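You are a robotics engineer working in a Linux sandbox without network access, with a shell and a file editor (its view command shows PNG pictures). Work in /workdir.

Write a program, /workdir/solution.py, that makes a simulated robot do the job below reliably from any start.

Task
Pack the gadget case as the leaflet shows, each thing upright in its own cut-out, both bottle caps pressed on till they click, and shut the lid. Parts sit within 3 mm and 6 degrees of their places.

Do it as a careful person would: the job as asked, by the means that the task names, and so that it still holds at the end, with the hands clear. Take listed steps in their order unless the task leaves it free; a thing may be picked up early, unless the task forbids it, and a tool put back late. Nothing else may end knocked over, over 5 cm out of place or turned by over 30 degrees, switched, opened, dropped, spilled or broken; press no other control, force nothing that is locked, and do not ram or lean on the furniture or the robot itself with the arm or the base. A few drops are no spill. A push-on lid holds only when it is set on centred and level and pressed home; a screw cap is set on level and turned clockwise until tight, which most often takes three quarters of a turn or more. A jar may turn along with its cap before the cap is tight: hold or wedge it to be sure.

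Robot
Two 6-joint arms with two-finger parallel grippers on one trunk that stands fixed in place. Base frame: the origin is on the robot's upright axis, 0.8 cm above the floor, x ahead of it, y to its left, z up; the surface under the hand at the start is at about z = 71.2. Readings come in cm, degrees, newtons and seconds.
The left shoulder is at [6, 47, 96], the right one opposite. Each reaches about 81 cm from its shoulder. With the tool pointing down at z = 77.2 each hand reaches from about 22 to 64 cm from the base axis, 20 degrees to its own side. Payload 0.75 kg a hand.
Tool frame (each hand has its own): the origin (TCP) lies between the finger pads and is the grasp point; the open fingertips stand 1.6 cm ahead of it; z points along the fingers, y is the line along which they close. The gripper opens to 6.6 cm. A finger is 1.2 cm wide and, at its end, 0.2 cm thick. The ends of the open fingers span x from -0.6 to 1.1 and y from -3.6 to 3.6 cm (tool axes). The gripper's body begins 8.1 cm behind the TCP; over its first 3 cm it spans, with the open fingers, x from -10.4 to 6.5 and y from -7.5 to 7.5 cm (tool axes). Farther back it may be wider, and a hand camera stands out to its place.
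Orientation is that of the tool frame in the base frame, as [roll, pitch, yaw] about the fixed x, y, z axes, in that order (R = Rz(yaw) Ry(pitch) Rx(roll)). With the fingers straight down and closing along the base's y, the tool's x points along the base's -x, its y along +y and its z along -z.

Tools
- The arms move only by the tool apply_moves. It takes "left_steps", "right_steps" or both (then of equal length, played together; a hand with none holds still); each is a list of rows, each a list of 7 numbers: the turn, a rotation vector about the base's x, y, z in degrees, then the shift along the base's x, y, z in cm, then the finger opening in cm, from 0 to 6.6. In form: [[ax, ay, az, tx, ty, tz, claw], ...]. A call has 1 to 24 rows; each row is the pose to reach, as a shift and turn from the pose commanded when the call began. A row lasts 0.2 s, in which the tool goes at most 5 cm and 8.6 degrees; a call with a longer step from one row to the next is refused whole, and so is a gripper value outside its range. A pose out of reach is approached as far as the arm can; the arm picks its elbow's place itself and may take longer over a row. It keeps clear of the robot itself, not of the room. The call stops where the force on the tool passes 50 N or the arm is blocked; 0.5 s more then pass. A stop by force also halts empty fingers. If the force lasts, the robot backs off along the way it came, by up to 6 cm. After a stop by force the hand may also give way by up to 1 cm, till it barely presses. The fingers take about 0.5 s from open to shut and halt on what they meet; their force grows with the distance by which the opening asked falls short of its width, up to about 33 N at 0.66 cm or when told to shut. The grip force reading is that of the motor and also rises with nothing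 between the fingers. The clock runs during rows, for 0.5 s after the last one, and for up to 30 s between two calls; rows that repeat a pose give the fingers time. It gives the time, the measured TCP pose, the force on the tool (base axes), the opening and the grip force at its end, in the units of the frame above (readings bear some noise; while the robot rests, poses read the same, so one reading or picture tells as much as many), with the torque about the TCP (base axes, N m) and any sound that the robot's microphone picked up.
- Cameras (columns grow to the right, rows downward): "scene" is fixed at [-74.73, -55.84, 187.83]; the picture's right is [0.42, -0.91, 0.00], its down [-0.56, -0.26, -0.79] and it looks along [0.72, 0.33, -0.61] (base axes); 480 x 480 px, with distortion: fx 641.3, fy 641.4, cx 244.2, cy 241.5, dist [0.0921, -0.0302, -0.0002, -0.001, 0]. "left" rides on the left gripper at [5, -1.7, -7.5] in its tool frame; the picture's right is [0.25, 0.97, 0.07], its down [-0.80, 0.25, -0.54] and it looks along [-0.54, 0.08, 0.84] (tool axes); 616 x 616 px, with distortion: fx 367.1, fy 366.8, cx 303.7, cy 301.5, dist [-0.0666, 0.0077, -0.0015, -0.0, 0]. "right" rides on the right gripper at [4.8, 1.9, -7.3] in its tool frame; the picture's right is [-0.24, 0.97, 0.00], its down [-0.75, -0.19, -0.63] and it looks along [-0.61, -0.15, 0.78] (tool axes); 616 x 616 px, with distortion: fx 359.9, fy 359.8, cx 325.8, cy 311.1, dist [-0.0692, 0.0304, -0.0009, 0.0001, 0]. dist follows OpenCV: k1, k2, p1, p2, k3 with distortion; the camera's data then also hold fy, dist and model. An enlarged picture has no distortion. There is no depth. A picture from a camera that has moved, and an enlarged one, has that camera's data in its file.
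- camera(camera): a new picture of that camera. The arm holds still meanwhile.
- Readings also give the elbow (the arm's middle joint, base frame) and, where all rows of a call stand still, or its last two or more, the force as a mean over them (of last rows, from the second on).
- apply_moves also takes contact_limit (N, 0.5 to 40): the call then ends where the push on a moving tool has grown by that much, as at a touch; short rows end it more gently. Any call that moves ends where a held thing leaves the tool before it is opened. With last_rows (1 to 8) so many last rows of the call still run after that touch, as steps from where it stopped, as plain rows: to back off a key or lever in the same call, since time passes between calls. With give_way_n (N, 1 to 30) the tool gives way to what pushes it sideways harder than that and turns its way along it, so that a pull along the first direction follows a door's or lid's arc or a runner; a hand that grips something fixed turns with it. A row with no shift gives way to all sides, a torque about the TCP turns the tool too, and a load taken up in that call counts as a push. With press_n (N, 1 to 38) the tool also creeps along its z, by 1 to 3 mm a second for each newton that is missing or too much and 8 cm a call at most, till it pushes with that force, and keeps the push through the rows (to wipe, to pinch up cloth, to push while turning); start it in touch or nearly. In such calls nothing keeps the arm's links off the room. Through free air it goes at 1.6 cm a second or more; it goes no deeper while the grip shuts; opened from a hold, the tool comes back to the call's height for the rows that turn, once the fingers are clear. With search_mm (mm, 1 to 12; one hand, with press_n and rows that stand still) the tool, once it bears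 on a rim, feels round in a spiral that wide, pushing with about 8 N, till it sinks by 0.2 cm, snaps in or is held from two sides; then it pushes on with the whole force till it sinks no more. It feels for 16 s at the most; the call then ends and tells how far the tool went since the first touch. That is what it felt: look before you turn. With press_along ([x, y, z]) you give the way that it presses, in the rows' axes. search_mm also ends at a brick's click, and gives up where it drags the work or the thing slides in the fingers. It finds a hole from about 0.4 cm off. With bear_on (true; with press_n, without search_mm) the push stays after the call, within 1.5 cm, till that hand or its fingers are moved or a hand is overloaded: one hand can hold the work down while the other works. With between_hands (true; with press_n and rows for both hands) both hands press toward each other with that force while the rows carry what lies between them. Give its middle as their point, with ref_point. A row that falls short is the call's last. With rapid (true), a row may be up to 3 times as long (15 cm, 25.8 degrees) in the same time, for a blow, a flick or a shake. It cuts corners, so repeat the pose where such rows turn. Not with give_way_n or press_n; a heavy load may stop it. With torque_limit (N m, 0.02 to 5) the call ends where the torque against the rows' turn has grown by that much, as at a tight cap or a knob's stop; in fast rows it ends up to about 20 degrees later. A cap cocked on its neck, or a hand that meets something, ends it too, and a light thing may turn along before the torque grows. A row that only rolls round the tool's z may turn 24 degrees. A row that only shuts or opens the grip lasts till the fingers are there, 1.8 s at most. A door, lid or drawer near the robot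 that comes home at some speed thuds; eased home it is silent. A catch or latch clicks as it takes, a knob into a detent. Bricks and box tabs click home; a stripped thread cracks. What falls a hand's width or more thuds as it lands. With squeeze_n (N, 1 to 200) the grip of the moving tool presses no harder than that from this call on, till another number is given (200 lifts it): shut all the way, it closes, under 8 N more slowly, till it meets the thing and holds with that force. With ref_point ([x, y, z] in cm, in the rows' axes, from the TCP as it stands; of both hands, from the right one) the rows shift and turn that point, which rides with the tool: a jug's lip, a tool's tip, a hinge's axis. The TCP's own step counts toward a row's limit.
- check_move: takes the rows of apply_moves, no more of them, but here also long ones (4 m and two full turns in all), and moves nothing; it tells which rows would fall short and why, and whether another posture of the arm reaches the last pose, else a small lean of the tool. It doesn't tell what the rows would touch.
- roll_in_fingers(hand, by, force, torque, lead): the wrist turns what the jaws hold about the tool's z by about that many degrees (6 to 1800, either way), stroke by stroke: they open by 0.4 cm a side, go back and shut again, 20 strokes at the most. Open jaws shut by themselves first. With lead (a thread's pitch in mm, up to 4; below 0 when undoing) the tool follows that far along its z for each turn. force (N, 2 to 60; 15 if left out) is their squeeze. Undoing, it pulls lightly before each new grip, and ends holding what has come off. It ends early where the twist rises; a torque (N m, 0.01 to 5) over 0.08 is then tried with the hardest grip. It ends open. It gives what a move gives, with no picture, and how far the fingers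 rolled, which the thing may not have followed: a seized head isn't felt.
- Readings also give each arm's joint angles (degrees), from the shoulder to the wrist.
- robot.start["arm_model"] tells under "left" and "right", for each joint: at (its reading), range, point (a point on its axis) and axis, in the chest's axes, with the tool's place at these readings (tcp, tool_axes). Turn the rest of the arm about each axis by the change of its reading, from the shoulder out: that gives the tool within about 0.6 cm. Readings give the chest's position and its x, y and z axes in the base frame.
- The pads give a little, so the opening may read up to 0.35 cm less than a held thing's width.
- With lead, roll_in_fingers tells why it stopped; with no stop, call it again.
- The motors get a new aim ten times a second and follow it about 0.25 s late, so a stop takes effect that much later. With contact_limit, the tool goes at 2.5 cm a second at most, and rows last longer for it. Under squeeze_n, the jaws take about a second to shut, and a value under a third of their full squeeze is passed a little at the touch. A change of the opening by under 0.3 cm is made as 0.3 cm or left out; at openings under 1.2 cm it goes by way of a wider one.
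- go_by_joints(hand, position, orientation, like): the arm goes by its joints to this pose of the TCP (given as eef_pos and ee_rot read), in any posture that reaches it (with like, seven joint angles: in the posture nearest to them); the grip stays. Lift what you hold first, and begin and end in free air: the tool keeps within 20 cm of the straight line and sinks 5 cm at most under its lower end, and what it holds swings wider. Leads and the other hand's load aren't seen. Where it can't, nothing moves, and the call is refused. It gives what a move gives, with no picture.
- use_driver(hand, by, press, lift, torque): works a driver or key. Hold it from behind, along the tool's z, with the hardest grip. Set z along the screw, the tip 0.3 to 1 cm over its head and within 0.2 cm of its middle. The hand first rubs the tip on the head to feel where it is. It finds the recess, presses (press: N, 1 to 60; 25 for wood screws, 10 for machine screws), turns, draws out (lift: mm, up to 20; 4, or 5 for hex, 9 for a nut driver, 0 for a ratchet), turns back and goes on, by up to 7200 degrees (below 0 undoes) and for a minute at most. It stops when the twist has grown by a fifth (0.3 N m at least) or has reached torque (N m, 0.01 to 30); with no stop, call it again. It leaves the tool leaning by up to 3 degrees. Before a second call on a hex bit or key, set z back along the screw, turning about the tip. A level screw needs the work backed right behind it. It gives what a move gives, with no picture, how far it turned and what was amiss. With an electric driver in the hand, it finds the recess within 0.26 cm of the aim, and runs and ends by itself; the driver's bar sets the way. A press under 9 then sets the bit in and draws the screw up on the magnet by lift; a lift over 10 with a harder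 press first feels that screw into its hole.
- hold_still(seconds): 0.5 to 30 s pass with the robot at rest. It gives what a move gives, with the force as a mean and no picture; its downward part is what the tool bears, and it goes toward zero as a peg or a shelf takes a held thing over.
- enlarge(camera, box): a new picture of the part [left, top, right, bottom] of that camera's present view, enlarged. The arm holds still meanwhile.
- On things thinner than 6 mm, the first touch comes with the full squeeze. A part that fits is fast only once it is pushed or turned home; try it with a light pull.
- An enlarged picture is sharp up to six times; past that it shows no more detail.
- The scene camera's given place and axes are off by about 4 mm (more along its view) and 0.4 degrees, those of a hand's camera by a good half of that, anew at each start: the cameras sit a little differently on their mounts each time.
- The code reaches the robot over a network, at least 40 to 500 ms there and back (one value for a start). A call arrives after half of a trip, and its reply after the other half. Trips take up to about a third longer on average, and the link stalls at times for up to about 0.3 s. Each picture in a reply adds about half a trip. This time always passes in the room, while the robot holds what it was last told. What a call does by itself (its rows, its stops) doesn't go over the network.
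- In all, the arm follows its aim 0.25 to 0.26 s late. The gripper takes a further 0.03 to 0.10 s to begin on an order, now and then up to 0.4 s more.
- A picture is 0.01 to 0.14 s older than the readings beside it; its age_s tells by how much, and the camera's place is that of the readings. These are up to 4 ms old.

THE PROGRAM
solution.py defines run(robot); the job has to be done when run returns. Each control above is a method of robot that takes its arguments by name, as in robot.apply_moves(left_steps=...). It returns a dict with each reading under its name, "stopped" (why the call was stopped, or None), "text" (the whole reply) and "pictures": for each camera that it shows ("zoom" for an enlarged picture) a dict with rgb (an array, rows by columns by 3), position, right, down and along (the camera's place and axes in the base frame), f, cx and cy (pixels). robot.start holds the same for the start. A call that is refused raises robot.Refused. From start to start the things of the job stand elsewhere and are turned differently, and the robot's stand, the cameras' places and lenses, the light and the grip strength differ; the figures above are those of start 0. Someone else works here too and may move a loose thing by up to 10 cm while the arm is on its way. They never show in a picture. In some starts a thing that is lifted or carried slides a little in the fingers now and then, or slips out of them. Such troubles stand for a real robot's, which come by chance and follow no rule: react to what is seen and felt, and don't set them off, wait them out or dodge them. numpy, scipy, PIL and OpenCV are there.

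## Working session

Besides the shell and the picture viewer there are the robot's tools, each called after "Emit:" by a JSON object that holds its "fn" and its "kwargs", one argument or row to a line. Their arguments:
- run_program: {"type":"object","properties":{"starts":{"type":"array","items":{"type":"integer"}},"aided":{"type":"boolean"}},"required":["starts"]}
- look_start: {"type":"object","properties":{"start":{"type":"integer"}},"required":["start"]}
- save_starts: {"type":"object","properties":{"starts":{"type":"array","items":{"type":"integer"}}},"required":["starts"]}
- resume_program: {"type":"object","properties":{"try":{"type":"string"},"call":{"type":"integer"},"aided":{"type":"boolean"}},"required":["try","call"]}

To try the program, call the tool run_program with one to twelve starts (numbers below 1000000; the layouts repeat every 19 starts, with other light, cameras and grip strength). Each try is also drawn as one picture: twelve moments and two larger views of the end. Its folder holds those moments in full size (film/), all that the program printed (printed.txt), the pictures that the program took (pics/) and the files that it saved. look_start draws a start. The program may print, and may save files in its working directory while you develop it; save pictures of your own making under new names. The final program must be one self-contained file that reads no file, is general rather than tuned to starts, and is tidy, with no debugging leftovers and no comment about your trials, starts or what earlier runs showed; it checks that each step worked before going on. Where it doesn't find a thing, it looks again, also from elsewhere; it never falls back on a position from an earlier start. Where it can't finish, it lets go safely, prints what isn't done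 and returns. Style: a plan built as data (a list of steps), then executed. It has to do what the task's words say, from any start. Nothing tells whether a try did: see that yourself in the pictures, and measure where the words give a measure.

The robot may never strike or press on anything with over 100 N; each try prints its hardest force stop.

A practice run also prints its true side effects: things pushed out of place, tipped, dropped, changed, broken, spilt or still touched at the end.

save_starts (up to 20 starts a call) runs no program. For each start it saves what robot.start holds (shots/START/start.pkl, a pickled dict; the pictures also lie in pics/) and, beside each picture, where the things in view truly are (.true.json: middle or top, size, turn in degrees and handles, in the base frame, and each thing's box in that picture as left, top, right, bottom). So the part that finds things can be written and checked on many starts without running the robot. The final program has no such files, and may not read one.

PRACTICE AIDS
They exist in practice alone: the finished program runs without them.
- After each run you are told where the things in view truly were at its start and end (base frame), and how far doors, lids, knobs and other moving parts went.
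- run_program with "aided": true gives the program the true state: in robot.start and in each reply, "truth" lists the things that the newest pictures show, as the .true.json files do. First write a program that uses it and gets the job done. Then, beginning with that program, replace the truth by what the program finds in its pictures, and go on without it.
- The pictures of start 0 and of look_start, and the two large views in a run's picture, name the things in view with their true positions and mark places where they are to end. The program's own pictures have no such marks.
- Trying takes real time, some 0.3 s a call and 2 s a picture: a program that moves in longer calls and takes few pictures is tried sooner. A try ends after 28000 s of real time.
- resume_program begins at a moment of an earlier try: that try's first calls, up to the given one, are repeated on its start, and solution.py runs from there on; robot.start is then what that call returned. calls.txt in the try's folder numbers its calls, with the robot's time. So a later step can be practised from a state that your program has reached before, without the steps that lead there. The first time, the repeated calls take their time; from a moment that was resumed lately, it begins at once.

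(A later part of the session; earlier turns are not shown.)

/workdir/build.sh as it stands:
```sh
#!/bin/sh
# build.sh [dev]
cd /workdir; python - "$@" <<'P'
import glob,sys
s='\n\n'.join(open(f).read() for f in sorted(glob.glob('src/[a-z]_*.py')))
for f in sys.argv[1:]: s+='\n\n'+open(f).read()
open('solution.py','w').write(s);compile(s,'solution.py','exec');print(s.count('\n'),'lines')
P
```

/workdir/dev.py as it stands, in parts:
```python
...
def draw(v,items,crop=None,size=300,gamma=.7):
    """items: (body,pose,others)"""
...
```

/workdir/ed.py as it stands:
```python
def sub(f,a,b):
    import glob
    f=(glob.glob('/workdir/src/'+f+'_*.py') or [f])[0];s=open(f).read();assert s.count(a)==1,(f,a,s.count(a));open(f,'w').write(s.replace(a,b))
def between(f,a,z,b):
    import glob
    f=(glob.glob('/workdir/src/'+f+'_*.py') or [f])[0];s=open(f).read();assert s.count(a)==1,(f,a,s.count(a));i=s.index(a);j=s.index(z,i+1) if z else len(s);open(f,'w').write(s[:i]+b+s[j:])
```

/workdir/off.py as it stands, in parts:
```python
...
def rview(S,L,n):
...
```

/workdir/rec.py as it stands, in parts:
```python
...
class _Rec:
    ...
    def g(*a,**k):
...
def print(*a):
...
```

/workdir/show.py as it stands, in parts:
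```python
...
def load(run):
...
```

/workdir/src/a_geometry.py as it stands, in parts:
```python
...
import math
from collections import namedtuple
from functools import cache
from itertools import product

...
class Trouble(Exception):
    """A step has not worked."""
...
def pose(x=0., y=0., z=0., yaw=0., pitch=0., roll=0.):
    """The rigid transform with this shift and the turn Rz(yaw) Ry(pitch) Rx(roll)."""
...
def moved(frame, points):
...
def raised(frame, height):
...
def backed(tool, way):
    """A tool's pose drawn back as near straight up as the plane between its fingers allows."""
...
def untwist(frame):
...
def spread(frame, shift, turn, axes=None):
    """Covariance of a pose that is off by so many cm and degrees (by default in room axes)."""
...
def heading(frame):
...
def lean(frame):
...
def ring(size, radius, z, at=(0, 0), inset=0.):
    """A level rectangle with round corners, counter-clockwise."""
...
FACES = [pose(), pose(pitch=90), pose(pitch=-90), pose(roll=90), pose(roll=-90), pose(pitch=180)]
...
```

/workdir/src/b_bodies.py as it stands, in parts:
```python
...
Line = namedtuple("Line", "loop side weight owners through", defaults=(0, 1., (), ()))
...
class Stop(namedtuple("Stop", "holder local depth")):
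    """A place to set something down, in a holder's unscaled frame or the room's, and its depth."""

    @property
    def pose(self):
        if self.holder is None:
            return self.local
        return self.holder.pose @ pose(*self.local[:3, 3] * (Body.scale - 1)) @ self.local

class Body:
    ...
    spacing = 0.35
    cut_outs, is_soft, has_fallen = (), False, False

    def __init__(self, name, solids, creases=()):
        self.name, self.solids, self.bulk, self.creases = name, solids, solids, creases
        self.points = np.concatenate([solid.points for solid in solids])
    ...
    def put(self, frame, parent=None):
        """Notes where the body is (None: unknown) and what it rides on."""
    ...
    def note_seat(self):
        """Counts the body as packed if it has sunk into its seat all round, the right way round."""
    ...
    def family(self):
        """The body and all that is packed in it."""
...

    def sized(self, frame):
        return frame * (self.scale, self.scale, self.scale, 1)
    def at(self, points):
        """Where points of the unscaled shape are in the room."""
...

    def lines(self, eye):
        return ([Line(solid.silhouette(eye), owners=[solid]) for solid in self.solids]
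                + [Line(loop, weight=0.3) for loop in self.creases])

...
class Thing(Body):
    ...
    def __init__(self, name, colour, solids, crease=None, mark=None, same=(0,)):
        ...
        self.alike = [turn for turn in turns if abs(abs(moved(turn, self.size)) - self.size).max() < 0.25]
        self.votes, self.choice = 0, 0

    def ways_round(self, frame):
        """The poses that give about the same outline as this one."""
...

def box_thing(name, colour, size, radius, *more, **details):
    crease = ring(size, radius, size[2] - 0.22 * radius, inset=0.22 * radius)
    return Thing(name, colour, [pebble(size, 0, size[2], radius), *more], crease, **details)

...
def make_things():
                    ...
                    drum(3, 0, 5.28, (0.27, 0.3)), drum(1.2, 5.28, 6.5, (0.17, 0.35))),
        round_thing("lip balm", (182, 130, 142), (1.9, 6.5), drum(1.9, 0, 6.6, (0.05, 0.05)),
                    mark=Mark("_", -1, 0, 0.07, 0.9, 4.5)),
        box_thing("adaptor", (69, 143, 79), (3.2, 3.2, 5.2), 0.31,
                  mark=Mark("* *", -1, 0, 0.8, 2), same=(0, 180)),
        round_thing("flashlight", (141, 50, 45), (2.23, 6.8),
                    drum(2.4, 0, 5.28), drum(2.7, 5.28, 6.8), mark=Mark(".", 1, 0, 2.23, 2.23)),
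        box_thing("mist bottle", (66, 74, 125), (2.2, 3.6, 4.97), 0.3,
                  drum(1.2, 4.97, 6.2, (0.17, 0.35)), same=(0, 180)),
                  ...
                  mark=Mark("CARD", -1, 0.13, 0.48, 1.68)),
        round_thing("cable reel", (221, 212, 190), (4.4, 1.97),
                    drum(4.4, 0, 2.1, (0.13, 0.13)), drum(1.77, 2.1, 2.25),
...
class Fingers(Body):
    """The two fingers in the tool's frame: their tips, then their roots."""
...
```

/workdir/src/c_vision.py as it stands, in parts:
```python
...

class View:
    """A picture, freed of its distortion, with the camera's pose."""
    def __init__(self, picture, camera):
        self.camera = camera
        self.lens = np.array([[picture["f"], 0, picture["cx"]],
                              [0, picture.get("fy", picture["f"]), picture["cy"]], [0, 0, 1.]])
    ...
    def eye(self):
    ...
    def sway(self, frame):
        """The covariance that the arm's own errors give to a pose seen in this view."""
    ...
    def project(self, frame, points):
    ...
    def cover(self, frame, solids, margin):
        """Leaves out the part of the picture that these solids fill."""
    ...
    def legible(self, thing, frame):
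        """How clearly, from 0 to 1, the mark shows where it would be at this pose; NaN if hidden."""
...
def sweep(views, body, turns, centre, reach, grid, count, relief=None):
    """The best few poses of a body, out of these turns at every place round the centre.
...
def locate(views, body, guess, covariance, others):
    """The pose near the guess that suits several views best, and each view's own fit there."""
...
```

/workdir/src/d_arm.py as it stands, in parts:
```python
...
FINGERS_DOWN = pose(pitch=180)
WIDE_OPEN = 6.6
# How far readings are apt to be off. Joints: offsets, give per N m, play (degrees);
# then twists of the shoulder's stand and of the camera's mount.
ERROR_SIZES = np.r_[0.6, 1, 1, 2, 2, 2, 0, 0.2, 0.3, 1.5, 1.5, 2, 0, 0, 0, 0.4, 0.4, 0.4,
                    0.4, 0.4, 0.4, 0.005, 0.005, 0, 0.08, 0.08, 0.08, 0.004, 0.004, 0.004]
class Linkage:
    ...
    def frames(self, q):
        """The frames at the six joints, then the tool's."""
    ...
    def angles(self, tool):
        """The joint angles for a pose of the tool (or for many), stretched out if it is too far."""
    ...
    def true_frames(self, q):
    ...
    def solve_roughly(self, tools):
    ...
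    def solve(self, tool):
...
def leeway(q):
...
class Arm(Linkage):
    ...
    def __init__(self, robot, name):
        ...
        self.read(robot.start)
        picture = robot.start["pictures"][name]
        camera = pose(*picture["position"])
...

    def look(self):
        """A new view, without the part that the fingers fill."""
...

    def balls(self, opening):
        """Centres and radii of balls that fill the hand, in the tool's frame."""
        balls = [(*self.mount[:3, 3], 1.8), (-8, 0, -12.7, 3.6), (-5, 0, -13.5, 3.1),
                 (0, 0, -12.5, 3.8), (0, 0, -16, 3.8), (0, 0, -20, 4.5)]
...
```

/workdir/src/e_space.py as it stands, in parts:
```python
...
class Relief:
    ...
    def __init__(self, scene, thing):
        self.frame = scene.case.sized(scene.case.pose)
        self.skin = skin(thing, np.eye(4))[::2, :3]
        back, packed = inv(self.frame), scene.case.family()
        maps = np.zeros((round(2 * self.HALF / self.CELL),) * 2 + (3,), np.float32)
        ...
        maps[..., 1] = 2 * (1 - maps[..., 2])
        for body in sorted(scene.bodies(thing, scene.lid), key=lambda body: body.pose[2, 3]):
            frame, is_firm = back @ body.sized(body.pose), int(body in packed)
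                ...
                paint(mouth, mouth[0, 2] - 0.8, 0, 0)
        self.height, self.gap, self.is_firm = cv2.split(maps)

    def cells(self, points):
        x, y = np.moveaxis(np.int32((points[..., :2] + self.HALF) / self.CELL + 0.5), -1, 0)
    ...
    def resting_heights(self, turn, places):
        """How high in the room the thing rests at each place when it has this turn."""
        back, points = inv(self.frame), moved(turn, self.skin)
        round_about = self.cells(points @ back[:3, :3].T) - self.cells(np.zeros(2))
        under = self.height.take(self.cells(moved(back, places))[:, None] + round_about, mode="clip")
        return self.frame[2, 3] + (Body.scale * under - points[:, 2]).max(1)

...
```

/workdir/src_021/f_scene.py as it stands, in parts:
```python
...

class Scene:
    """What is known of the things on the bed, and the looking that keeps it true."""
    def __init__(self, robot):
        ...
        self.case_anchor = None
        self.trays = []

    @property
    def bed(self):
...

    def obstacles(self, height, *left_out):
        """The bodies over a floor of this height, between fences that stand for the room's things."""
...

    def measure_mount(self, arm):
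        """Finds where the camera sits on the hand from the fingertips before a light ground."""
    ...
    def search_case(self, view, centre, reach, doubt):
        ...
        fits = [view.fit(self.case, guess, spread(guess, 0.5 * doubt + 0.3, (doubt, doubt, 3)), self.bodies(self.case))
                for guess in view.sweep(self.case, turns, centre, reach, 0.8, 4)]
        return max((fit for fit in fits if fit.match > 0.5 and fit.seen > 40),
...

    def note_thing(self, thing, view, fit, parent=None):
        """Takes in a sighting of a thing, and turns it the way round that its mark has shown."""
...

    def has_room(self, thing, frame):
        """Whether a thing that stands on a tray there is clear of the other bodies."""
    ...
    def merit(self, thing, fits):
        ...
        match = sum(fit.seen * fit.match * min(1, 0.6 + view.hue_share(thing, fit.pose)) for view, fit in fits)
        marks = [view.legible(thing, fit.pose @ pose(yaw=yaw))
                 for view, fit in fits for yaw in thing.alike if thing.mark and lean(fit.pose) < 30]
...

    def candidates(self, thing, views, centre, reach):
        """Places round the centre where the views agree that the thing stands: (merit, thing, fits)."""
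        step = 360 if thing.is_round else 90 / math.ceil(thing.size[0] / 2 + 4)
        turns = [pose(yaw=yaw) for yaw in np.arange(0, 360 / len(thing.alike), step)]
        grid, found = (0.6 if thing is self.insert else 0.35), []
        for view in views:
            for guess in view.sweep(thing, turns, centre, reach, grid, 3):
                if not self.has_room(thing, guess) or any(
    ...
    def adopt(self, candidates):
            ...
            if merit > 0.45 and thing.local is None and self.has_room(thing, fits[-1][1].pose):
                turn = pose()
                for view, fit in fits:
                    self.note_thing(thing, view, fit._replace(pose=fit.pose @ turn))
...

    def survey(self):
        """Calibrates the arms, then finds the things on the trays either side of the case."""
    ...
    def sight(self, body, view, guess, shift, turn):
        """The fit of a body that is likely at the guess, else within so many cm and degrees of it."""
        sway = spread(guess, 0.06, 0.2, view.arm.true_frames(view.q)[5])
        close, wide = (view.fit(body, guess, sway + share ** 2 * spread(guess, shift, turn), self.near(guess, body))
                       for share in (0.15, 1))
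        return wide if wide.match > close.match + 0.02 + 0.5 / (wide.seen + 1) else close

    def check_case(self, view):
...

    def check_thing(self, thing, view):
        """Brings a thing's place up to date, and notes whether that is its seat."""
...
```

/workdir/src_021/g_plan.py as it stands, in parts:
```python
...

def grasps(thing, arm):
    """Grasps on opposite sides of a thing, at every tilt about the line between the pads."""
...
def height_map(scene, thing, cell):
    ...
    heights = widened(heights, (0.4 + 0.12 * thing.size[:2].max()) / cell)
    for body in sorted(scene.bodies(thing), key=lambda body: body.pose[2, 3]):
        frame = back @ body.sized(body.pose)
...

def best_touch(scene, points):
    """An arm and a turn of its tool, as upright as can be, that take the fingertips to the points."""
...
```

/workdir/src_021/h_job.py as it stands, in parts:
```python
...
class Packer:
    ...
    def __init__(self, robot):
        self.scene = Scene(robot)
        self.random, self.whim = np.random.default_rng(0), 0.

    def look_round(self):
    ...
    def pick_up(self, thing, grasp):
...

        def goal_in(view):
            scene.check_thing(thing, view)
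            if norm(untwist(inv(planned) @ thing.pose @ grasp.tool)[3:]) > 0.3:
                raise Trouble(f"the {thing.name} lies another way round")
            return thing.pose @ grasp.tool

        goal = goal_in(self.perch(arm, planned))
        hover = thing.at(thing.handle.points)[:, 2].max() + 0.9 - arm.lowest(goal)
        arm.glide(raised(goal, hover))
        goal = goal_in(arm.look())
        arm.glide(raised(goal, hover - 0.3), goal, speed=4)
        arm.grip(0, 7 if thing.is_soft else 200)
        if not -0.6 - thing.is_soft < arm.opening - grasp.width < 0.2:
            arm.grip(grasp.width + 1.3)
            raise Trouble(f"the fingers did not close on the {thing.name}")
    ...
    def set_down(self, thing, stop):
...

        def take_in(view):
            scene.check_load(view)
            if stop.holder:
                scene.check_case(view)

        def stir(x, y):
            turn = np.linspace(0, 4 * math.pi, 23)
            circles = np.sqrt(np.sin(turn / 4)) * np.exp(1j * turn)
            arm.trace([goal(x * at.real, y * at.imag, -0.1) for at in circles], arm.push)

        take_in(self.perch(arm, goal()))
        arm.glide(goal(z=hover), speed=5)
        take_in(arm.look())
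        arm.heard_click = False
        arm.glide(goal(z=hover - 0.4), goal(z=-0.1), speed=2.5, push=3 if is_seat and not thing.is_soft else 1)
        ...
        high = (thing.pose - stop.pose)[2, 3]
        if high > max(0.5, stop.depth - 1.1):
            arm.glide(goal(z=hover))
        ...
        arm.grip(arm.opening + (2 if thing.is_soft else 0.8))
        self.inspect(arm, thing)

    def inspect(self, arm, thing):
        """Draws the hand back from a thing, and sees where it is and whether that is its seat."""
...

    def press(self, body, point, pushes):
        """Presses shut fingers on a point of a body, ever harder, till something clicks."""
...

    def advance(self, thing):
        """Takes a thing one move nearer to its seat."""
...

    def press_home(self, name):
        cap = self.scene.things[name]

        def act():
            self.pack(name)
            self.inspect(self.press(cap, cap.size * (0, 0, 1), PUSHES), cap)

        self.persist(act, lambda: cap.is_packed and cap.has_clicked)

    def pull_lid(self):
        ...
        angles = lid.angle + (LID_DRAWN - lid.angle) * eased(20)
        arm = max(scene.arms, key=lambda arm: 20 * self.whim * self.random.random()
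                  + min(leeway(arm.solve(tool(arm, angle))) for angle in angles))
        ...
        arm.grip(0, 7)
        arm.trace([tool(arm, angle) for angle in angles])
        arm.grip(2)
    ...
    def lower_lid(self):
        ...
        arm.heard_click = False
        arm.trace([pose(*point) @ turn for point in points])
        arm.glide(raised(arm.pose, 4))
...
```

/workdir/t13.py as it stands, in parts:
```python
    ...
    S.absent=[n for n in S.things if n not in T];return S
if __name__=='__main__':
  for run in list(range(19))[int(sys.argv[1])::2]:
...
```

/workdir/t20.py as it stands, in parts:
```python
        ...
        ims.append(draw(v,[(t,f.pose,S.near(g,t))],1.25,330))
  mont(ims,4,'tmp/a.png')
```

```bash
cd /workdir && cat > e2.py <<'E'
from ed import *
sub('e','''        self.skin = skin(thing, np.eye(4))[::2, :3]
''','''        low, high = (f(thing.solids[0].points, 0) * thing.scale for f in (np.min, np.max))
        self.rind = min(0.7, (high - low).min() / 2)
        self.core = np.array(list(product(*(np.linspace(a, b, 2 + int(b - a))
                                            for a, b in zip(low + self.rind, high - self.rind)))))
''')
sub('e','''scene.bodies(thing, scene.lid)''','''scene.bodies(thing)''')
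sub('e','''cv2.split(maps)
''','''cv2.split(maps)
        self.ground = widened(self.height, 0.4 / self.CELL)
''')
sub('e','''moved(turn, self.skin)''','''moved(turn, self.core)''')
sub('e','''self.height.take(self.cells(moved''','''self.ground.take(self.cells(moved''')
sub('e','''return self.frame[2, 3] + (Body''','''return self.frame[2, 3] + self.rind + (Body''')
# ---- scene
sub('f','''view.sweep(self.case, turns''','''sweep([view], self.case, turns''')
sub('f','''        self.trays = []
''','''        self.trays = []
        self.random = np.random.default_rng(0)
''')
sub('f','''    def obstacles(self, height''','''    def loose(self, *left_out):
        return [thing for thing in self.bodies(self.case, self.lid, *left_out) if not thing.is_packed]

    def is_in_case(self, thing):
        return (abs((inv(self.case.pose) @ thing.pose)[:2, 3]) < self.case.size[:2] / 2 + 1).all()

    def obstacles(self, height''')
sub('f','''    def measure_mount(self''','''    def views_of(self, target, distance):
        """Views from three sides, never quite the same ones."""
        arm = self.arms[int(target[1] < 0)]
        arm.claw = WIDE_OPEN
        sides = self.random.normal(((60, 28), (0, 12), (-55, 25)), (8, 2))
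        return [self.view_from(arm, target, turn, slope, distance) for turn, slope in sides]

    def measure_mount(self''')
between('f','''    def note_thing(self''','''    def has_room''','''    def note_thing(self, thing, frame, fits, parent=None):
        """Takes in sightings of a thing, and turns it the way round that its mark has shown."""
        if thing.mark:
            for view, fit in fits:
                thing.votes += np.nan_to_num([view.legible(thing, way) - 0.12 for way in thing.ways_round(fit.pose)])
            ways = thing.ways_round(frame)
            thing.choice = np.argmax(thing.votes + 0.1 * ways[:, 2, 2] + 0.02 * np.eye(len(ways))[thing.choice])
            frame = ways[thing.choice]
        thing.put(frame, parent)
        if not thing.is_held:
            thing.note_seat()

''')
between('f','''        marks = [view.legible(thing, fit.pose @ pose(yaw=yaw))''','''    def candidates''','''        marks = [1]
        if thing.mark and not (thing.is_round or thing.has_fallen):
            marks = [view.legible(thing, way) for view, fit in fits for way in thing.ways_round(fit.pose)]
        return (match / (sum(fit.seen for _, fit in fits) + 0.3 * thing.size.sum())
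                - max(0, 0.2 - np.nan_to_num(marks).max()))

''')
sub('f','''np.arange(0, 360 / len(thing.alike), step)]''','''np.arange(0, 360 if thing is self.insert else 180, step)]''')
sub('f','''view.sweep(thing, turns''','''sweep([view], thing, turns''')
between('f','''                turn = pose()
''','''    def survey''','''                thing.votes, thing.choice = 0, 0
                self.note_thing(thing, fits[-1][1].pose, fits)

    def find_fallen(self, thing, views, centre, reach):
        """Notes where a thing lies that may have come to rest on anything, any way up."""
        step, steepest, grid = (9, 30, 0.8) if thing is self.insert else (18, 90 * len(thing.solids), 0.45)
        turns = [pose(yaw=yaw, pitch=pitch) @ pose(yaw=spin) for pitch in range(0, steepest + 1, step)
                 for spin in np.linspace(0, 360 if thing is self.insert else 180,
                                         1 if thing.is_round or not pitch % 180 else 2 + 2 * round(4 * math.sin(math.radians(pitch))), False)
                 for yaw in range(0, 360, step)]

        def settled(guess, doubt):
            middle = pose(*moved(guess, thing.size * (0, 0, 0.5)))
            frame, fits = locate(views, thing, guess, spread(guess, doubt * grid, doubt * step / 2, middle),
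                                 self.near(guess, thing))
            return self.merit(thing, fits), frame, fits

        thing.has_fallen, thing.choice = True, 0
        guesses = sweep(views, thing, turns, centre, reach, grid, 6, Relief(self, thing))
        merit, frame, fits = max((settled(guess, 1) for guess in guesses), key=lambda found: found[0],
                                 default=(0, None, None))
        if merit > 0.3 and thing is not self.insert:
            ways = [settled(way, 0.5) for way in thing.ways_round(frame)]
            thing.votes = 2 * np.array([way[0] for way in ways])
            thing.choice = np.argmax(thing.votes)
            merit, frame, fits = ways[thing.choice]
        if merit > 0.45:
            self.note_thing(thing, frame, fits)

''')
sub('f','''        sway = spread(guess, 0.06, 0.2, view.arm.true_frames(view.q)[5])
        close, wide = (view.fit(body, guess, sway + share ** 2 * spread(guess, shift, turn), self.near(guess, body))
                       for share in (0.15, 1))
        return wide if wide.match > close.match + 0.02 + 0.5 / (wide.seen + 1) else close
''','''        return likelier(*(view.fit(body, guess, view.sway(guess) + share ** 2 * spread(guess, shift, turn),
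                                   self.near(guess, body)) for share in (0.15, 1)))
''')
sub('f','''class Scene:''','''def likelier(close, wide):
    """The fit that kept close to what was expected, unless the free one is clearly better."""
    return wide if wide.match > close.match + 0.02 + 0.5 / (wide.seen + 1) else close


class Scene:''')
between('f','''    def check_thing(self''',None,'''    def shows(self, view, thing):
        """Whether the view shows the thing about where it was, or nothing of that place; notes where."""
        tilt = 3 if thing.parent or thing.has_fallen else 0.2
        fit = self.sight(thing, view, thing.pose, (0.5, 0.5, 0.15 + 0.05 * tilt), (tilt, tilt, 4))
        if self.merit(thing, [(view, fit)]) < SURE:
            return fit.seen < 0.7 * thing.size.sum() and fit.match > SURE or fit.seen < 0.3 * thing.size.sum()
        self.note_thing(thing, fit.pose, [(view, fit)], thing.parent)
        return True

    def look_closer(self, thing):
        """Finds from three sides how a thing lies that was put down or pressed in its seat."""
        guess, case = thing.seat.pose @ pose(yaw=heading(inv(thing.seat.pose) @ thing.pose)), self.case.pose
        views = self.views_of(thing.at(thing.size * (0, 0, 1)), 22)
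        for view in views:
            fit = self.sight(self.case, view, case, 0.2, 0.5)
            if fit.match > SURE:
                view.camera = case @ inv(fit.pose) @ view.camera
        frame, fits = locate(views, thing, guess, spread(guess, 0.5, 5), self.near(guess, thing))
        if self.merit(thing, fits) < SURE:
            thing.put(None)
            raise Trouble(f"the {thing.name} is not in its seat")
        self.note_thing(thing, frame, fits, thing.seat.holder)

    def shows_load(self, view):
        """Whether the view shows the held thing; notes how it sits in the fingers."""
        arm, thing = view.arm, view.arm.load
        guess, pads = arm.pose @ arm.hold, arm.pose @ pose(*Fingers.PAD)
        fit = likelier(*(view.fit(thing, guess, spread(guess, (slide, 0.08, slide), (1.5, swing, 2), pads))
                         for slide, swing in ((0.13, 2), (0.5, 8))))
        if fit.match < SURE + 0.1:
            return False
        self.note_thing(thing, fit.pose, [(view, fit)], arm)
        if norm(untwist(inv(arm.hold) @ thing.local) * (1, 1, 1, 3, 3, 3)) > 0.5:
            arm.hold = thing.local
            raise Trouble(f"the {thing.name} has slid in the fingers")
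        return True

    def forget_missing(self, views):
        """Forgets the places of loose things that the views should show but do not."""
        for thing in self.loose():
            fits = [(view, self.sight(thing, view, thing.pose, (0.5, 0.5, 0.15), (1, 1, 4))) for view in views]
            if sum(fit.seen for _, fit in fits) > 2 * thing.size.sum() and self.merit(thing, fits) < 0.3:
                thing.put(None)

    def search(self, thing):
        """Looks for a thing round where it was last, then on the trays and round the case."""
        places = [tray.mean(0) for tray in self.trays] + [self.case.pose[:3, 3]]
        if thing.last_place is not None:
            last = thing.last_place[:3, 3]
            places = sorted(places + [last], key=lambda place: norm(place - last))
        for place in places:
            centre = np.r_[place[:2], self.bed + TRAY_FLOOR]
            views = self.views_of(centre, 32)
            self.forget_missing(views)
            if not thing.has_fallen:
                self.adopt(self.candidates(thing, views, centre, 16))
            if thing.local is None:
                self.find_fallen(thing, views, centre, 20)
            if thing.local is not None:
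                return
        raise Trouble(f"the {thing.name} is not to be found")
''')
# ---- plan
between('g','''def grasps(thing''','''def best_touch''','''def grasps(thing, arm, any_way):
    """Grasps on opposite sides of a thing, from its top or from any way about the line between the pads."""
    points = thing.handle.points
    low, high = points[:, 2].min(), points[:, 2].max()
    height = 1.05 if thing.seat.holder.colour else max(thing.seat.depth + 0.8, low + 0.85, high - 1.2)
    yaws = (0,) if thing.is_round else (90, 270) if thing.is_soft else (0, 90, 180, 270)
    sides = [(pose(z=height * thing.scale, yaw=yaw), range(-55, 56, 5)) for yaw in yaws]
    if any_way:
        turns = [pose(yaw=yaw) for yaw in yaws] + (FACES[3:5] if len(thing.solids) == 1 else [])
        sides += [(pose(z=(low + high) / 2 * thing.scale) @ turn, range(0, 360, 15)) for turn in turns]
    found = []
    for side, tilts in sides:
        length, width, _ = np.ptp(points @ side[:3, :3], axis=0) * thing.scale
        shifts = (-0.2 * length, 0, 0.2 * length) if length > 5 else (0,)
        found += [Grasp(arm, side @ pose(shift, pitch=180 + tilt) @ pose(*-Fingers.PAD), width)
                  for shift in shifts for tilt in tilts if width < WIDE_OPEN - 0.75]
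    return found


def efforts(thing, options, frames):
    """The cost of having the thing at each frame, in each of its like turns, with each grasp."""
    turned = frames[:, None] @ np.array([pose(yaw=yaw) for yaw in thing.same])
    floors = (frames[:, 2, :3] @ thing.points.T * thing.scale + frames[:, 2, 3:]).min(1)[:, None]
    costs = np.full(turned.shape[:2] + (len(options),), np.inf)
    for k, (arm, tool, width) in enumerate(options):
        tools = turned @ tool
        tilt = np.degrees(np.arccos(np.clip(-tools[..., 2, 2], -1, 1)))
        fine = (tilt < 56) & (tools[..., 2, :] @ (*BRACKET[:3], 1) > floors + BRACKET[3] - 0.2)
        spare = np.minimum(*(leeway(arm.solve_roughly(raised(tools[fine], z))) for z in (0, 9))) - 3
        sight = (tool @ arm.mount)[:3, 3]
        blind = math.exp(-(norm(sight[:2]) / 2.5) ** 2) * (2 if thing.size[2] > 0.7 * thing.size[0] else 0.3)
        awkward = blind + max(0, 2 * (width - 5)) + 0.5 * norm(moved(tool, Fingers.PAD)[:2])
        costs[fine, k] = np.where(spare > 0, (tilt[fine] / 30) ** 2 + np.exp(-abs(spare) / 3) + awkward, np.inf)
    return costs


def relay_stops(scene, thing, faces):
    """Level places that bear the thing on these faces and have room for it: on the trays or the case."""
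    relief, back = Relief(scene, thing), inv(scene.case.sized(scene.case.pose))
    highest = widened(relief.height + relief.gap, 0.6 / relief.CELL)
    bearing = relief.height * relief.is_firm
    places = [(*(back @ body.pose)[:2, 3], heading(back @ body.pose) + yaw)
              for body in (*scene.case.family()[1:], thing) for yaw in range(0, 360, 45)]
    places += [(x, y, yaw // 15 % 24 * 15) for x, y, yaw in
               np.random.default_rng(0).normal((-5, 0, 0), (6, 18, 360), (40000, 3)) if abs(y) < 42]
    ways, stops = np.exp(1j * np.radians(np.arange(0, 360, 15))), []

    @cache
    def footprint(length, width, radius, yaw):
        outline = moved(pose(yaw=yaw), ring((length, width), radius, 0))[:, :2] / relief.CELL
        area = np.zeros((161, 161), np.uint8)
        for share, value in ((1, 1), (1 - 0.5 / min(length, width), 2)):
            cv2.fillConvexPoly(area, np.int32(share * outline + 80.5), value)
        rows, columns = np.array(np.nonzero(area)) - 80
        return (rows * len(highest) + columns, area[area > 0] == 2,
                relief.CELL * (np.outer(columns, ways.real) + np.outer(rows, ways.imag)))

    for face in faces:
        low, high = (f(moved(face, thing.points), 0) for f in (np.min, np.max))
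        length, width, _ = high - low
        rolls = thing.is_round and lean(face) > 45
        margin, found = min(1., 0.28 * min(length, width)), []
        for x, y, yaw in places:
            cells, sole, spans = footprint(length, width, length * (thing.is_round and not rolls), yaw)
            cells = cells + relief.cells(np.array([x, y]))
            rest = highest.take(cells).max()
            borne = sole & (bearing.take(cells) > rest - 0.05)
            if rest < 6 and spans[borne].max(0, initial=0).min() > margin and not (rolls and (borne != sole).any()):
                stop = Stop(scene.case, pose(x, y, rest, yaw) @ pose(*-(low + high)[:2] / 2, -low[2]) @ face, 0.)
                found.append(stop if rest > 1 else Stop(None, stop.pose, 0.3))
                if len(found) * len(faces) >= (400 if thing.is_round else 1200):
                    break
        stops += found
    return stops


def crowding(scene, stop):
    """The cost of leaving a thing at a stop for a while: it has to be on a tray, away from the others."""
    if stop.holder or lean(stop.pose) > 5:
        return np.inf
    return sum(8 * math.exp(-(norm(thing.at(thing.points).mean(0) - stop.pose[:3, 3]) / 7) ** 2)
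               for thing in scene.loose())


def best_way(scene, thing, whim, aside=False):
    """The cost of the way to the thing's seat, or aside, and its first move: a grasp or, if it is held, a stop.

    The way may pass stops where the thing is taken anew. Whim lets other ways have a turn."""
    obstacles, is_upright = scene.obstacles(TRAY_FLOOR, thing), not thing.has_fallen or thing.is_soft

    @cache
    def hand(arm, opening):
        return arm.balls(min(WIDE_OPEN, opening))

    def check(stop, turn, option):
        arm, tool, width = options[option]
        tool = stops[stop].pose @ pose(yaw=thing.same[turn]) @ tool
        gap = min(obstacles.clearance(arm.frames(arm.angles(backed(tool, way))),
                                      hand(arm, width + (0.5 if stop == 1 else 1.2))) for way in (0.5, 3))
        costs[stop, turn, option] += np.inf if gap < 0.2 - 0.15 * whim else max(0, 10 * (0.5 - gap))
        checked[stop, turn, option], table[stop, option] = True, costs[stop, :, option].min()

    attempts = [([], RELAY_COST + 1), (FACES[:1], 100 if is_upright else 12)]
    for faces, limit in attempts + ([] if is_upright else [(FACES[:2 if thing.is_round else 5], 100)]):
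        options = [grasp for arm in scene.arms for grasp in grasps(thing, arm, len(faces) > 1)]
        options += [Grasp(thing.parent, inv(thing.local), thing.parent.opening)] if thing.is_held else []
        stops = [Stop(None, thing.pose, 0), thing.seat] + (relay_stops(scene, thing, faces) if faces else [])
        finish = np.array([crowding(scene, stop) if aside else 0 if stop is thing.seat else np.inf for stop in stops])
        costs = efforts(thing, options, np.array([stop.pose for stop in stops]))
        costs += whim * scene.random.random(len(options))
        checked = np.zeros(costs.shape, bool)
        if thing.is_held:
            costs[0], costs[0, 0, -1], checked[0] = np.inf, 0, True
        table = costs.min(1)
        for _ in range(400):
            total, visits = cheapest_chain(table, finish)
            if total > limit:
                break
            visits = [(stop, costs[stop, :, option].argmin(), option) for stop, option in visits]
            if all(checked[visit] for visit in visits):
                stop, turn, option = visits[thing.is_held]
                turn = pose(yaw=thing.same[turn])
                if thing.is_held:
                    return total, stops[stop]._replace(local=stops[stop].local @ turn)
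                return total, options[option]._replace(tool=turn @ options[option].tool)
            for stop, turn, option in (visit for visit in visits if not checked[visit]):
                check(stop, turn, option)
                if costs[stop, turn, option] == np.inf:
                    others = np.argwhere(~checked[stop] & np.isfinite(costs[stop]))
                    for other in others[np.argsort(abs(others - (turn, option)).sum(1))[:20 if stop < 2 else 0]]:
                        check(stop, *other)
    return np.inf, None


def cheapest_chain(table, finish):
    """The cost and the visits (stop, grasp) of the best way from stop 0 to one where it may finish."""
    stops, options = map(np.arange, table.shape)
    total, rounds = finish, []
    for _ in range(4):
        onward = np.r_[np.inf, np.minimum(finish, total + RELAY_COST)[1:]]
        left = (table + onward[:, None]).argmin(0)
        rest = table[left, options] + onward[left]
        taken = (table + rest).argmin(1)
        total = table[stops, taken] + rest[taken]
        rounds.append((taken, left, onward == finish))
    stop, visits = 0, []
    for taken, left, ends in reversed(rounds):
        option = taken[stop]
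        visits += [(stop, option), (left[option], option)]
        stop = left[option]
        if ends[stop]:
            break
    return total[0], visits


''')
sub('d','''WIDE_OPEN = 6.6
''','''WIDE_OPEN = 6.6
# The ball (x, y, z, radius) that fills the bracket on the back of the hand.
BRACKET = (-8, 0, -12.7, 3.6)
''')
sub('d','''1.8), (-8, 0, -12.7, 3.6), (-5''','''1.8), BRACKET, (-5''')
# ---- job
sub('h','''        self.scene = Scene(robot)
        self.random, self.whim = np.random.default_rng(0), 0.
''','''        self.scene, self.whim = Scene(robot), 0.
''')
between('h','''        def goal_in(view):''','''        arm.grip(0, 7 if''','''        def goal_in(view):
            if not scene.shows(view, thing):
                thing.put(None)
                raise Trouble(f"the {thing.name} is not where it was")
            if thing.is_packed or norm(untwist(inv(planned) @ thing.pose @ grasp.tool)[3:]) > 0.3:
                raise Trouble(f"the {thing.name} lies another way than it seemed")
            return thing.pose @ grasp.tool

        goal = goal_in(self.perch(arm, planned))
        hover = thing.at(thing.handle.points)[:, 2].max() + 0.9 - arm.lowest(goal)
        arm.glide(backed(goal, hover))
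        goal = goal_in(arm.look())
        arm.glide(backed(goal, hover - 0.3), goal, speed=4)
''')
sub('h','''        def take_in(view):
            scene.check_load(view)
            if stop.holder:
                scene.check_case(view)
''','''        def take_in(view):
            is_seen = scene.shows_load(view)
            if stop.holder:
                scene.check_case(view)
            return is_seen
''')
sub('h','''arm.trace([goal(x * at.real, y * at.imag, -0.1) for at in circles], arm.push)''','''arm.follow(arm.path([goal(x * at.real, y * at.imag, -0.1) for at in circles]), arm.push)''')
sub('h','''        take_in(self.perch(arm, goal()))
        arm.glide(goal(z=hover), speed=5)
        take_in(arm.look())
''','''        is_seen = take_in(self.perch(arm, goal()))
        arm.glide(goal(z=hover), speed=5)
        if not (take_in(arm.look()) or is_seen or self.whim > 1):
            raise Trouble(f"the {thing.name} is not seen in the fingers")
''')
between('h','''        self.inspect(arm, thing)

''','''    def press(self''','''        self.inspect(arm, thing, is_seat)

    def inspect(self, arm, thing, is_seat=True):
        """Draws the hand back from a thing, and sees where it is and whether that is its seat."""
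        scene = self.scene
        thing.has_clicked |= arm.heard_click and is_seat
        arm.glide(raised(arm.pose, max(4, scene.bed + TALLEST + ROOM - arm.lowest(arm.pose))), speed=6)
        view = arm.look()
        if thing.parent:
            scene.check_case(view)
        is_seen = scene.shows(view, thing)
        if is_seat and not (is_seen and thing.is_packed):
            scene.look_closer(thing)
        elif not is_seen:
            thing.put(None)

''')
between('h','''    def advance(self''','''    def press_home''','''    def carry(self, thing, aside=False):
        """Makes the next move on a thing's way to its seat, or aside; tells whether there is one."""
        move = best_way(self.scene, thing, self.whim, aside)[1]
        if move:
            (self.set_down if thing.is_held else self.pick_up)(thing, move)
        return bool(move)

    def make_room(self, thing):
        """Takes up the nearest other thing that stands close by."""
        def distance(other):
            return norm(other.at(other.handle.points)[:, :2] - thing.at(thing.points).mean(0)[:2], axis=1).min()

        if not any(distance(other) < 9 and self.carry(other, aside=True)
                   for other in sorted(self.scene.loose(thing), key=lambda other: distance(other) - other.size[2] / 2)):
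            raise Trouble(f"no arm can take the {thing.name} to its place")

    def advance(self, thing):
        """Takes a thing one move nearer to its seat, once all the others are in order."""
        scene = self.scene
        held = next((arm.load for arm in scene.arms if arm.load), None)
        missing = [other for other in (thing, *scene.things.values()) if other.local is None]
        if held:
            if not (held is thing and self.carry(thing) or self.carry(held, aside=True)):
                raise Trouble(f"there is no place for the {held.name}")
        elif missing:
            scene.search(missing[0])
        elif thing.is_stuck and scene.random.random() < 0.7:
            self.inspect(self.press(thing, thing.size * (0, 0, 1), (3, 8, 14)), thing)
        elif not (any(scene.is_in_case(other) and self.carry(other, aside=True) for other in scene.loose(thing))
                  or self.carry(thing)):
            self.make_room(thing)

    def persist(self, act, is_done):
        """Acts till the work is done, in a new way after each trouble."""
        self.whim, reason = 0., "it does not stay so"
        for _ in range(30):
            if not is_done() and self.whim < 3:
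                try:
                    act()
                except Trouble as trouble:
                    self.whim, reason = self.whim + 0.3, trouble
        if not is_done():
            raise Trouble(reason)

    def pack(self, *names):
        """Packs things in this order, but those last that need a relay or are hemmed in."""
        things = [self.scene.things[name] for name in names]
        while rest := [thing for thing in things if not thing.is_packed]:
            cost = cache(lambda thing: 0 if thing.local is None else best_way(self.scene, thing, 0)[0])
            thing = next((thing for limit in (RELAY_COST + 1, np.inf) for thing in rest
                          if len(rest) > 1 and cost(thing) < limit), rest[0])
            self.persist(lambda: self.advance(thing), lambda: thing.is_packed)

''')
sub('h','''        def act():
            self.pack(name)
            self.inspect(self.press(cap, cap.size * (0, 0, 1), PUSHES), cap)
''','''        def act():
            if cap.is_packed:
                self.inspect(self.press(cap, cap.size * (0, 0, 1), PUSHES), cap)
            else:
                self.advance(cap)
''')
sub('h','''self.whim * self.random.random()''','''self.whim * scene.random.random()''')
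sub('h','''arm.trace([tool(arm, angle) for angle in angles])''','''arm.follow(arm.path([tool(arm, angle) for angle in angles]))''')
sub('h','''arm.trace([pose(*point) @ turn for point in points])''','''arm.follow(arm.path([pose(*point) @ turn for point in points]))''')
open('src/h_job.py','a').write('''
    def let_go(self):
        """Sets down what is held, on a tray or else where the hand is, and stands clear."""
        scene = self.scene
        for arm in scene.arms:
            with suppress(Trouble):
                self.persist(lambda: self.carry(arm.load, aside=True), lambda: not arm.load)
            with suppress(Trouble):
                if arm.load:
                    frame = arm.load.pose
                    turn = pose(*-frame[:3, 3]) @ frame
                    rest = Relief(scene, arm.load).resting_heights(turn, frame[None, :3, 3])[0]
                    arm.glide(raised(arm.pose, rest - frame[2, 3]), speed=3, push=1)
                    arm.load.put(arm.load.pose)
                    arm.load = None
                    arm.grip(arm.opening + 1)
        self.persist(self.stand_clear, lambda: all(abs(arm.q - scene.home(arm)).max() < 5 for arm in scene.arms))
''')
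sub('a','''from collections import namedtuple
''','''from collections import namedtuple
from contextlib import suppress
''')
sub('z','''            return
''','''            with suppress(Trouble, robot.Refused):
                packer.let_go()
            return
''')
E
python e2.py && ./build.sh rec.py
```

```text
2071 lines
```

```bash
cd /workdir && python - <<'E'
from ed import *
sub('h','''        view = arm.look()
        if thing.parent:
''','''        if thing.has_clicked:
            return
        view = arm.look()
        if thing.parent:
''')
sub('h','''if high > max(0.5, stop.depth - 1.1):''','''if high > max(0.5, stop.depth - 1.1) and not arm.heard_click:''')
E
cat > t21.py <<'E'
from off import *
import time
S,L=scene('021_20',213);t=S.things['mist bottle'];t.put(None)
V=[rview(S,L,n) for n in(216,218,220)]
t0=time.time();S.find_fallen(t,V,np.array([40,-2,S.bed+.27]),20);print(time.time()-t0,t.local is not None and (t.at(t.size*(0,0,.5)),lean(t.pose)))
mont([draw(v,[(t,t.pose,S.near(t.pose,t))],1.6,260) for v in V],3,'tmp/a.png')
# seam height
for run in('021_24','021_26'):
    L,OV=load(run.replace('_','_start'));S,_=scene(run)
    for name in('lip balm','flashlight','cable reel'):
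      t=S.things[name];t.has_fallen=True;out=[]
      for n in OV:
        for f in [f for f in OV[n] if f[0]==name and f[1]>.6][-1:]:
            v=rview(S,L,n);v.camera=f[5];m=t.mark
            if name=='lip balm':
                zs=np.arange(3.8,5.2,.1);sc=[]
                for z in zs: t.mark=m._replace(z=z);sc.append(v.legible(t,f[3]))
                t.mark=m;sc=np.nan_to_num(sc)
                if sc.max()>.3: out.append('(z%.2f)'%np.average(zs,weights=sc**6))
            out.append('%d:%s'%(n,'/'.join('%.2f'%v.legible(t,w) for w in t.ways_round(f[3]))))
      print(run,name,' '.join(out).replace('0.','.'))
E
rm -f tmp/*.png; python t21.py
```

```text
24.95457935333252 (array([38.103, -2.812, 75.127]), 91.43922264765006)
021_24 lip balm 56:.04/.01 58:nan/nan 60:.01/.01 275:.30/.02 (z4.59) 277:.33/.01 (z4.60) 284:.47/.00 (z4.70) 286:.13/.01 290:.08/nan
021_24 flashlight 28:.52/nan 30:.76/nan 32:nan/nan 256:.07/nan 258:.00/nan 264:.07/nan 266:.06/nan 270:.41/nan
021_24 cable reel 28:.67/nan 30:.81/nan 32:.42/nan
021_26 lip balm 63:.04/.05 65:.03/.00 67:.03/.00 264:.29/.03 266:.27/.02 (z4.80) 273:.03/.01 (z4.69) 275:.02/.02 279:.04/.02 284:.13/.01 286:.00/.03 291:.04/.01 293:.02/.01 297:.01/.08
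021_26 flashlight 31:.64/nan 33:.71/nan 35:.60/nan 196:.71/nan 198:.34/nan 204:.54/nan 206:.54/nan 210:.79/nan
021_26 cable reel 31:.74/nan 33:.83/nan 35:.18/nan 496:.91/nan 498:.48/nan 504:.22/nan 506:.24/nan 510:.58/nan
```

View /workdir/tmp/a.png

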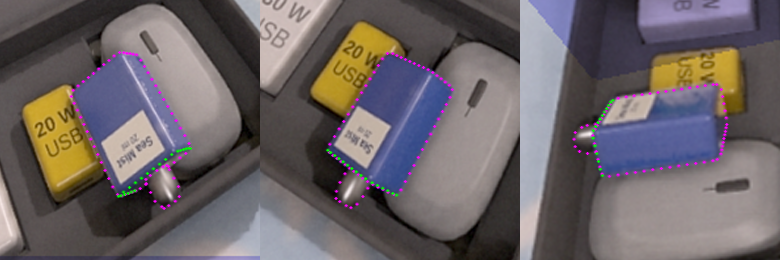

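```bash
cd /workdir && cat > e3.py <<'E'
from ed import *
sub('b','''0.07, 0.9, 4.5)''','''0.07, 0.8, 4.62)''')
sub('b','''    cut_outs, is_soft, has_fallen = (), False, False
''','''    cut_outs, is_soft, has_fallen = (), False, False
    # The turns that leave the outline about as it is, what speaks for each, and the one believed.
    alike, votes, choice = FACES[:1], 0, 0
''')
s=open('src/b_bodies.py').read();i=s.index("    def ways_round");j=s.index("\n\ndef box_thing");w=s[i:j]
sub('b','''        self.votes, self.choice = 0, 0

'''+w,'')
sub('b','''    def lines(self, eye):
        return ([Line(solid''',w+'''
    def lines(self, eye):
        return ([Line(solid''')
sub('b','''    def sized(self, frame):''','''    @property
    def middle(self):
        return self.at(self.size * (0, 0, 0.5))

    def sized(self, frame):''')
sub('c','''class View:''','''def told_pose(picture):
    """The camera's pose that came with a picture."""
    camera = pose(*picture["position"])
    camera[:3, :3] = Rotation.from_matrix(np.c_[picture["right"], picture["down"], picture["along"]]).as_matrix()
    return camera


class View:''')
sub('c','''        self.camera = camera
''','''        self.camera, self.told = camera, told_pose(picture)
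''')
between('d','''        picture = robot.start["pictures"][name]''','''
    @property''','''        self.mount = inv(self.reading) @ told_pose(robot.start["pictures"][name])
''')
between('d','''    def look(self):''','''    def balls(''','''    def view_of(self, picture, camera):
        """A view without the part that the fingers fill."""
        view = View(picture, camera)
        view.cover(self.camera(self.q) @ inv(self.mount), Fingers(self.opening).solids, int(picture["f"] / 70))
        view.arm, view.q = self, self.q
        return view

    def look(self):
        return self.view_of(self.robot.camera(camera=self.name)["pictures"][self.name], self.camera(self.q))

    def zoom(self, view, points):
        """An enlarged view of the part of the present one that shows these points."""
        middle, radius = cv2.minEnclosingCircle(np.float32(view.project(np.eye(4), points)))
        half = min(radius + 25, len(view.rgb) / 2)
        middle = np.clip(middle, half, len(view.rgb) - half)
        box = np.r_[middle - half, middle + half].astype(int).tolist()
        picture = self.robot.enlarge(camera=self.name, box=box)["pictures"]["zoom"]
        return self.view_of(picture, view.camera @ inv(view.told) @ told_pose(picture))

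''')
sub('f','''        return [self.view_from(arm, target, turn, slope, distance) for turn, slope in sides]''','''        return (self.view_from(arm, target, turn, slope, distance) for turn, slope in sides)''')
sub('f','''views = self.views_of(centre, 32)''','''views = list(self.views_of(centre, 32))''')
sub('f','''            for view, fit in fits:
                thing.votes += np.nan_to_num([view.legible(thing, way) - 0.12 for way in thing.ways_round(fit.pose)])
''','''            for view, fit in fits:
                clear = np.array([view.legible(thing, way) for way in thing.ways_round(fit.pose)])
                thing.votes += np.nan_to_num(clear - (0.05 if thing.is_round else 0.12))
''')
between('f','''    def find_fallen(''','''    def survey''','''    def settle(self, thing, views, guess, shift, turn):
        """Merit, pose and fits of a thing that lies within so many cm and degrees of the guess."""
        doubt = spread(guess, shift, turn, pose(*moved(guess, thing.size * (0, 0, 0.5))))
        frame, fits = locate(views, thing, guess, doubt, self.near(guess, thing))
        return self.merit(thing, fits), frame, fits

    def examine(self, thing):
        """Finds from three sides, enlarged, just how a thing lies; forgets its place if it is not there."""
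        case, views = self.case if self.is_in_case(thing) else None, []
        for view in self.views_of(thing.middle, 20 + thing.size.max() / 2):
            if case and (fit := self.sight(case, view, case.pose, 0.2, 0.5)).match > SURE:
                view.camera = case.pose @ inv(fit.pose) @ view.camera
            views.append(view.arm.zoom(view, thing.at(thing.points)))
        ways = [self.settle(thing, views, way, 0.35, 5) for way in thing.ways_round(thing.pose)]
        thing.votes += 2 * np.array([merit for merit, _, _ in ways])
        thing.choice = np.argmax(thing.votes)
        merit, frame, fits = ways[thing.choice]
        thing.put(None)
        if merit > SURE:
            self.note_thing(thing, frame, fits, case)

    def find_fallen(self, thing, views, centre):
        """Notes where a thing lies that may have come to rest on anything, any way up."""
        grid, step, steepest = (0.8, 9, 30) if thing is self.insert else (0.45, 18, 90 * len(thing.solids))
        turns = []
        for pitch in range(0, steepest + 1, step):
            spins = 1 if thing.is_round or not pitch % 180 else 2 + 2 * round(4 * math.sin(math.radians(pitch)))
            turns += [pose(yaw=yaw, pitch=pitch) @ pose(yaw=spin * 360 / min(2, len(thing.alike)) / spins)
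                      for spin in range(spins) for yaw in range(0, 360, step)]
        thing.has_fallen = True
        found = [self.settle(thing, views, guess, grid, step / 2)
                 for guess in sweep(views, thing, turns, centre, 20, grid, 6, Relief(self, thing))]
        for merit, frame, _ in sorted(found, key=lambda entry: -entry[0])[:2]:
            if merit > 0.4 and thing.local is None:
                thing.votes, thing.choice = 0, 0
                thing.put(frame)
                self.examine(thing)

''')
between('f','''    def look_closer(''','''    def shows_load''','')
sub('h','''        is_seen = scene.shows(view, thing)
        if is_seat and not (is_seen and thing.is_packed):
            scene.look_closer(thing)
        elif not is_seen:
            thing.put(None)
''','''        expected = thing.pose
        if not scene.shows(view, thing) or is_seat and not thing.is_packed:
            thing.put(expected)
            scene.examine(thing)
''')
sub('h','''thing.at(thing.points).mean(0)[:2]''','''thing.middle[:2]''')
sub('g','''thing.at(thing.points).mean(0) - stop''','''thing.middle - stop''')
E
python e3.py; ./build.sh rec.py
python - <<'E'
s=open('/workdir/t13.py').read();s=s[:s.index("if __name__")]+'''
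def shuffle(S,rnd):
    """another layout: things at random places in the trays' hulls"""
    T=[t for t in S.things.values() if t is not S.insert];back=inv(S.case.pose)
    def rect(t,f,m): return ((float(f[0,3]),float(f[1,3])),tuple(float(x) for x in t.size[:2]*t.scale+m),heading(f))
    done=[rect(S.insert,S.insert.pose,1.6)]
    for t in sorted(T,key=lambda t:-t.size[0]*t.size[1]):
        for k in range(5000):
            tr=S.trays[rnd.integers(2)];h=cv2.convexHull(np.float32(tr[:,:2]));p=rnd.uniform(tr.min(0),tr.max(0));f=pose(p[0],p[1],S.bed+TRAY_FLOOR,rnd.uniform(0,360));r=rect(t,f,1.6)
            if cv2.pointPolygonTest(h,(float(p[0]),float(p[1])),True)>t.size[:2].min()/2 and not any(cv2.rotatedRectangleIntersection(r,d)[0] for d in done): break
        t.put(f);done.append(r)
    S.absent=[]
class Dry(Packer):
    def __init__(s,S): s.scene,s.whim,s.out=S,0,[]
    def pick_up(s,t,g):
        a=g.arm;T=t.pose@g.tool;s.out.append('%s:%s%d'%(t.name[:3],a.name[0].upper(),round(180-lean(T))));a.q=a.solve(T);a.opening=g.width;t.put(t.pose,a);a.load=t
    def set_down(s,t,st):
        t.parent.load=None;t.put(st.pose);s.out[-1]+='>%d'%round(180-lean(st.pose@inv(s.last))) if 0 else ''
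        if st.depth>.5: t.parent,t.local=t.seat.holder,t.seat.local
        else: s.out[-1]+=('t' if st.holder is None else 'c')+('_' if lean(st.pose)>5 else '')
if __name__=='__main__':
  for run in eval(sys.argv[1]):
    S=mk2(run%19);t0=time.time();P=Dry(S)
    if run>=19: shuffle(S,np.random.default_rng(run))
    for n in S.absent: t=S.things[n];t.put(pose(30,5*run%7-20,S.bed+.27))
    for names in (ORDER[:4],ORDER[4:9],ORDER[9:10],ORDER[10:11],ORDER[11:12],ORDER[12:]):
        try: P.pack(*names)
        except Trouble as e:
            P.out.append('FAIL(%s)'%e)
            for n in names: t=S.things[n];t.parent,t.local=t.seat.holder,t.seat.local
            for a in S.arms: a.load=None
    print(run,S.case.pose[:2,3].round(),'%.0fs'%(time.time()-t0),len(P.out),' '.join(o for k,o in enumerate(P.out) if 'FAIL' in o or re.search('[45]\\\\d',o) or sum(x[:3]==o[:3] for x in P.out)>2 or o[-1]=='t' and P.out[k+1][:3]!=o[:3]),flush=True)
'''
open('/workdir/t13.py','w').write(s)
E
export OMP_NUM_THREADS=1 OPENBLAS_NUM_THREADS=1; (python t13.py "range(0,19,2)" > tmp/p0.txt 2>&1 & python t13.py "range(1,19,2)" > tmp/p1.txt 2>&1; wait); cat tmp/p0.txt tmp/p1.txt | cut -c1-220
```

```text
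2091 lines
0 [51.  6.] 49s 25 fla:L10t mis:L0t mis:L10c mis:R5t FAIL(no arm can take the mouse to its place) mis:R45 ada:L40
2 [46.  5.] 41s 22 mis:R40 FAIL(no arm can take the insert to its place)
4 [47.  4.] 25s 23 
6 [50.  3.] 43s 23 FAIL(no arm can take the mouse to its place)
8 [52. -7.] 30s 23 mis:R40
10 [46. -8.] 31s 21 col:L0t FAIL(no arm can take the mouse to its place)
12 [49. -2.] 22s 22 
14 [43.  1.] 13s 19 
16 [45.  5.] 23s 22 
18 [46. 12.] 50s 24 min:L0t min:L0t cab:L35t FAIL(no arm can take the mist bottle to its place) FAIL(no arm can take the insert to its place) min:L10
1 [43.  2.] 15s 20 
3 [ 41. -10.] 23s 24 ada:L0c ada:R0t ada:R10
5 [46.  1.] 20s 21 
7 [46.  7.] 18s 22 
9 [46.  6.] 33s 21 FAIL(no arm can take the insert to its place)
11 [49. 10.] 48s 25 min:L0t min:L0t mis:R50 FAIL(no arm can take the insert to its place) min:L15
13 [47.  0.] 17s 20 ada:L40
15 [48.  1.] 19s 22 
17 [46.  4.] 41s 22 fla:L5t FAIL(no arm can take the mouse to its place)
```

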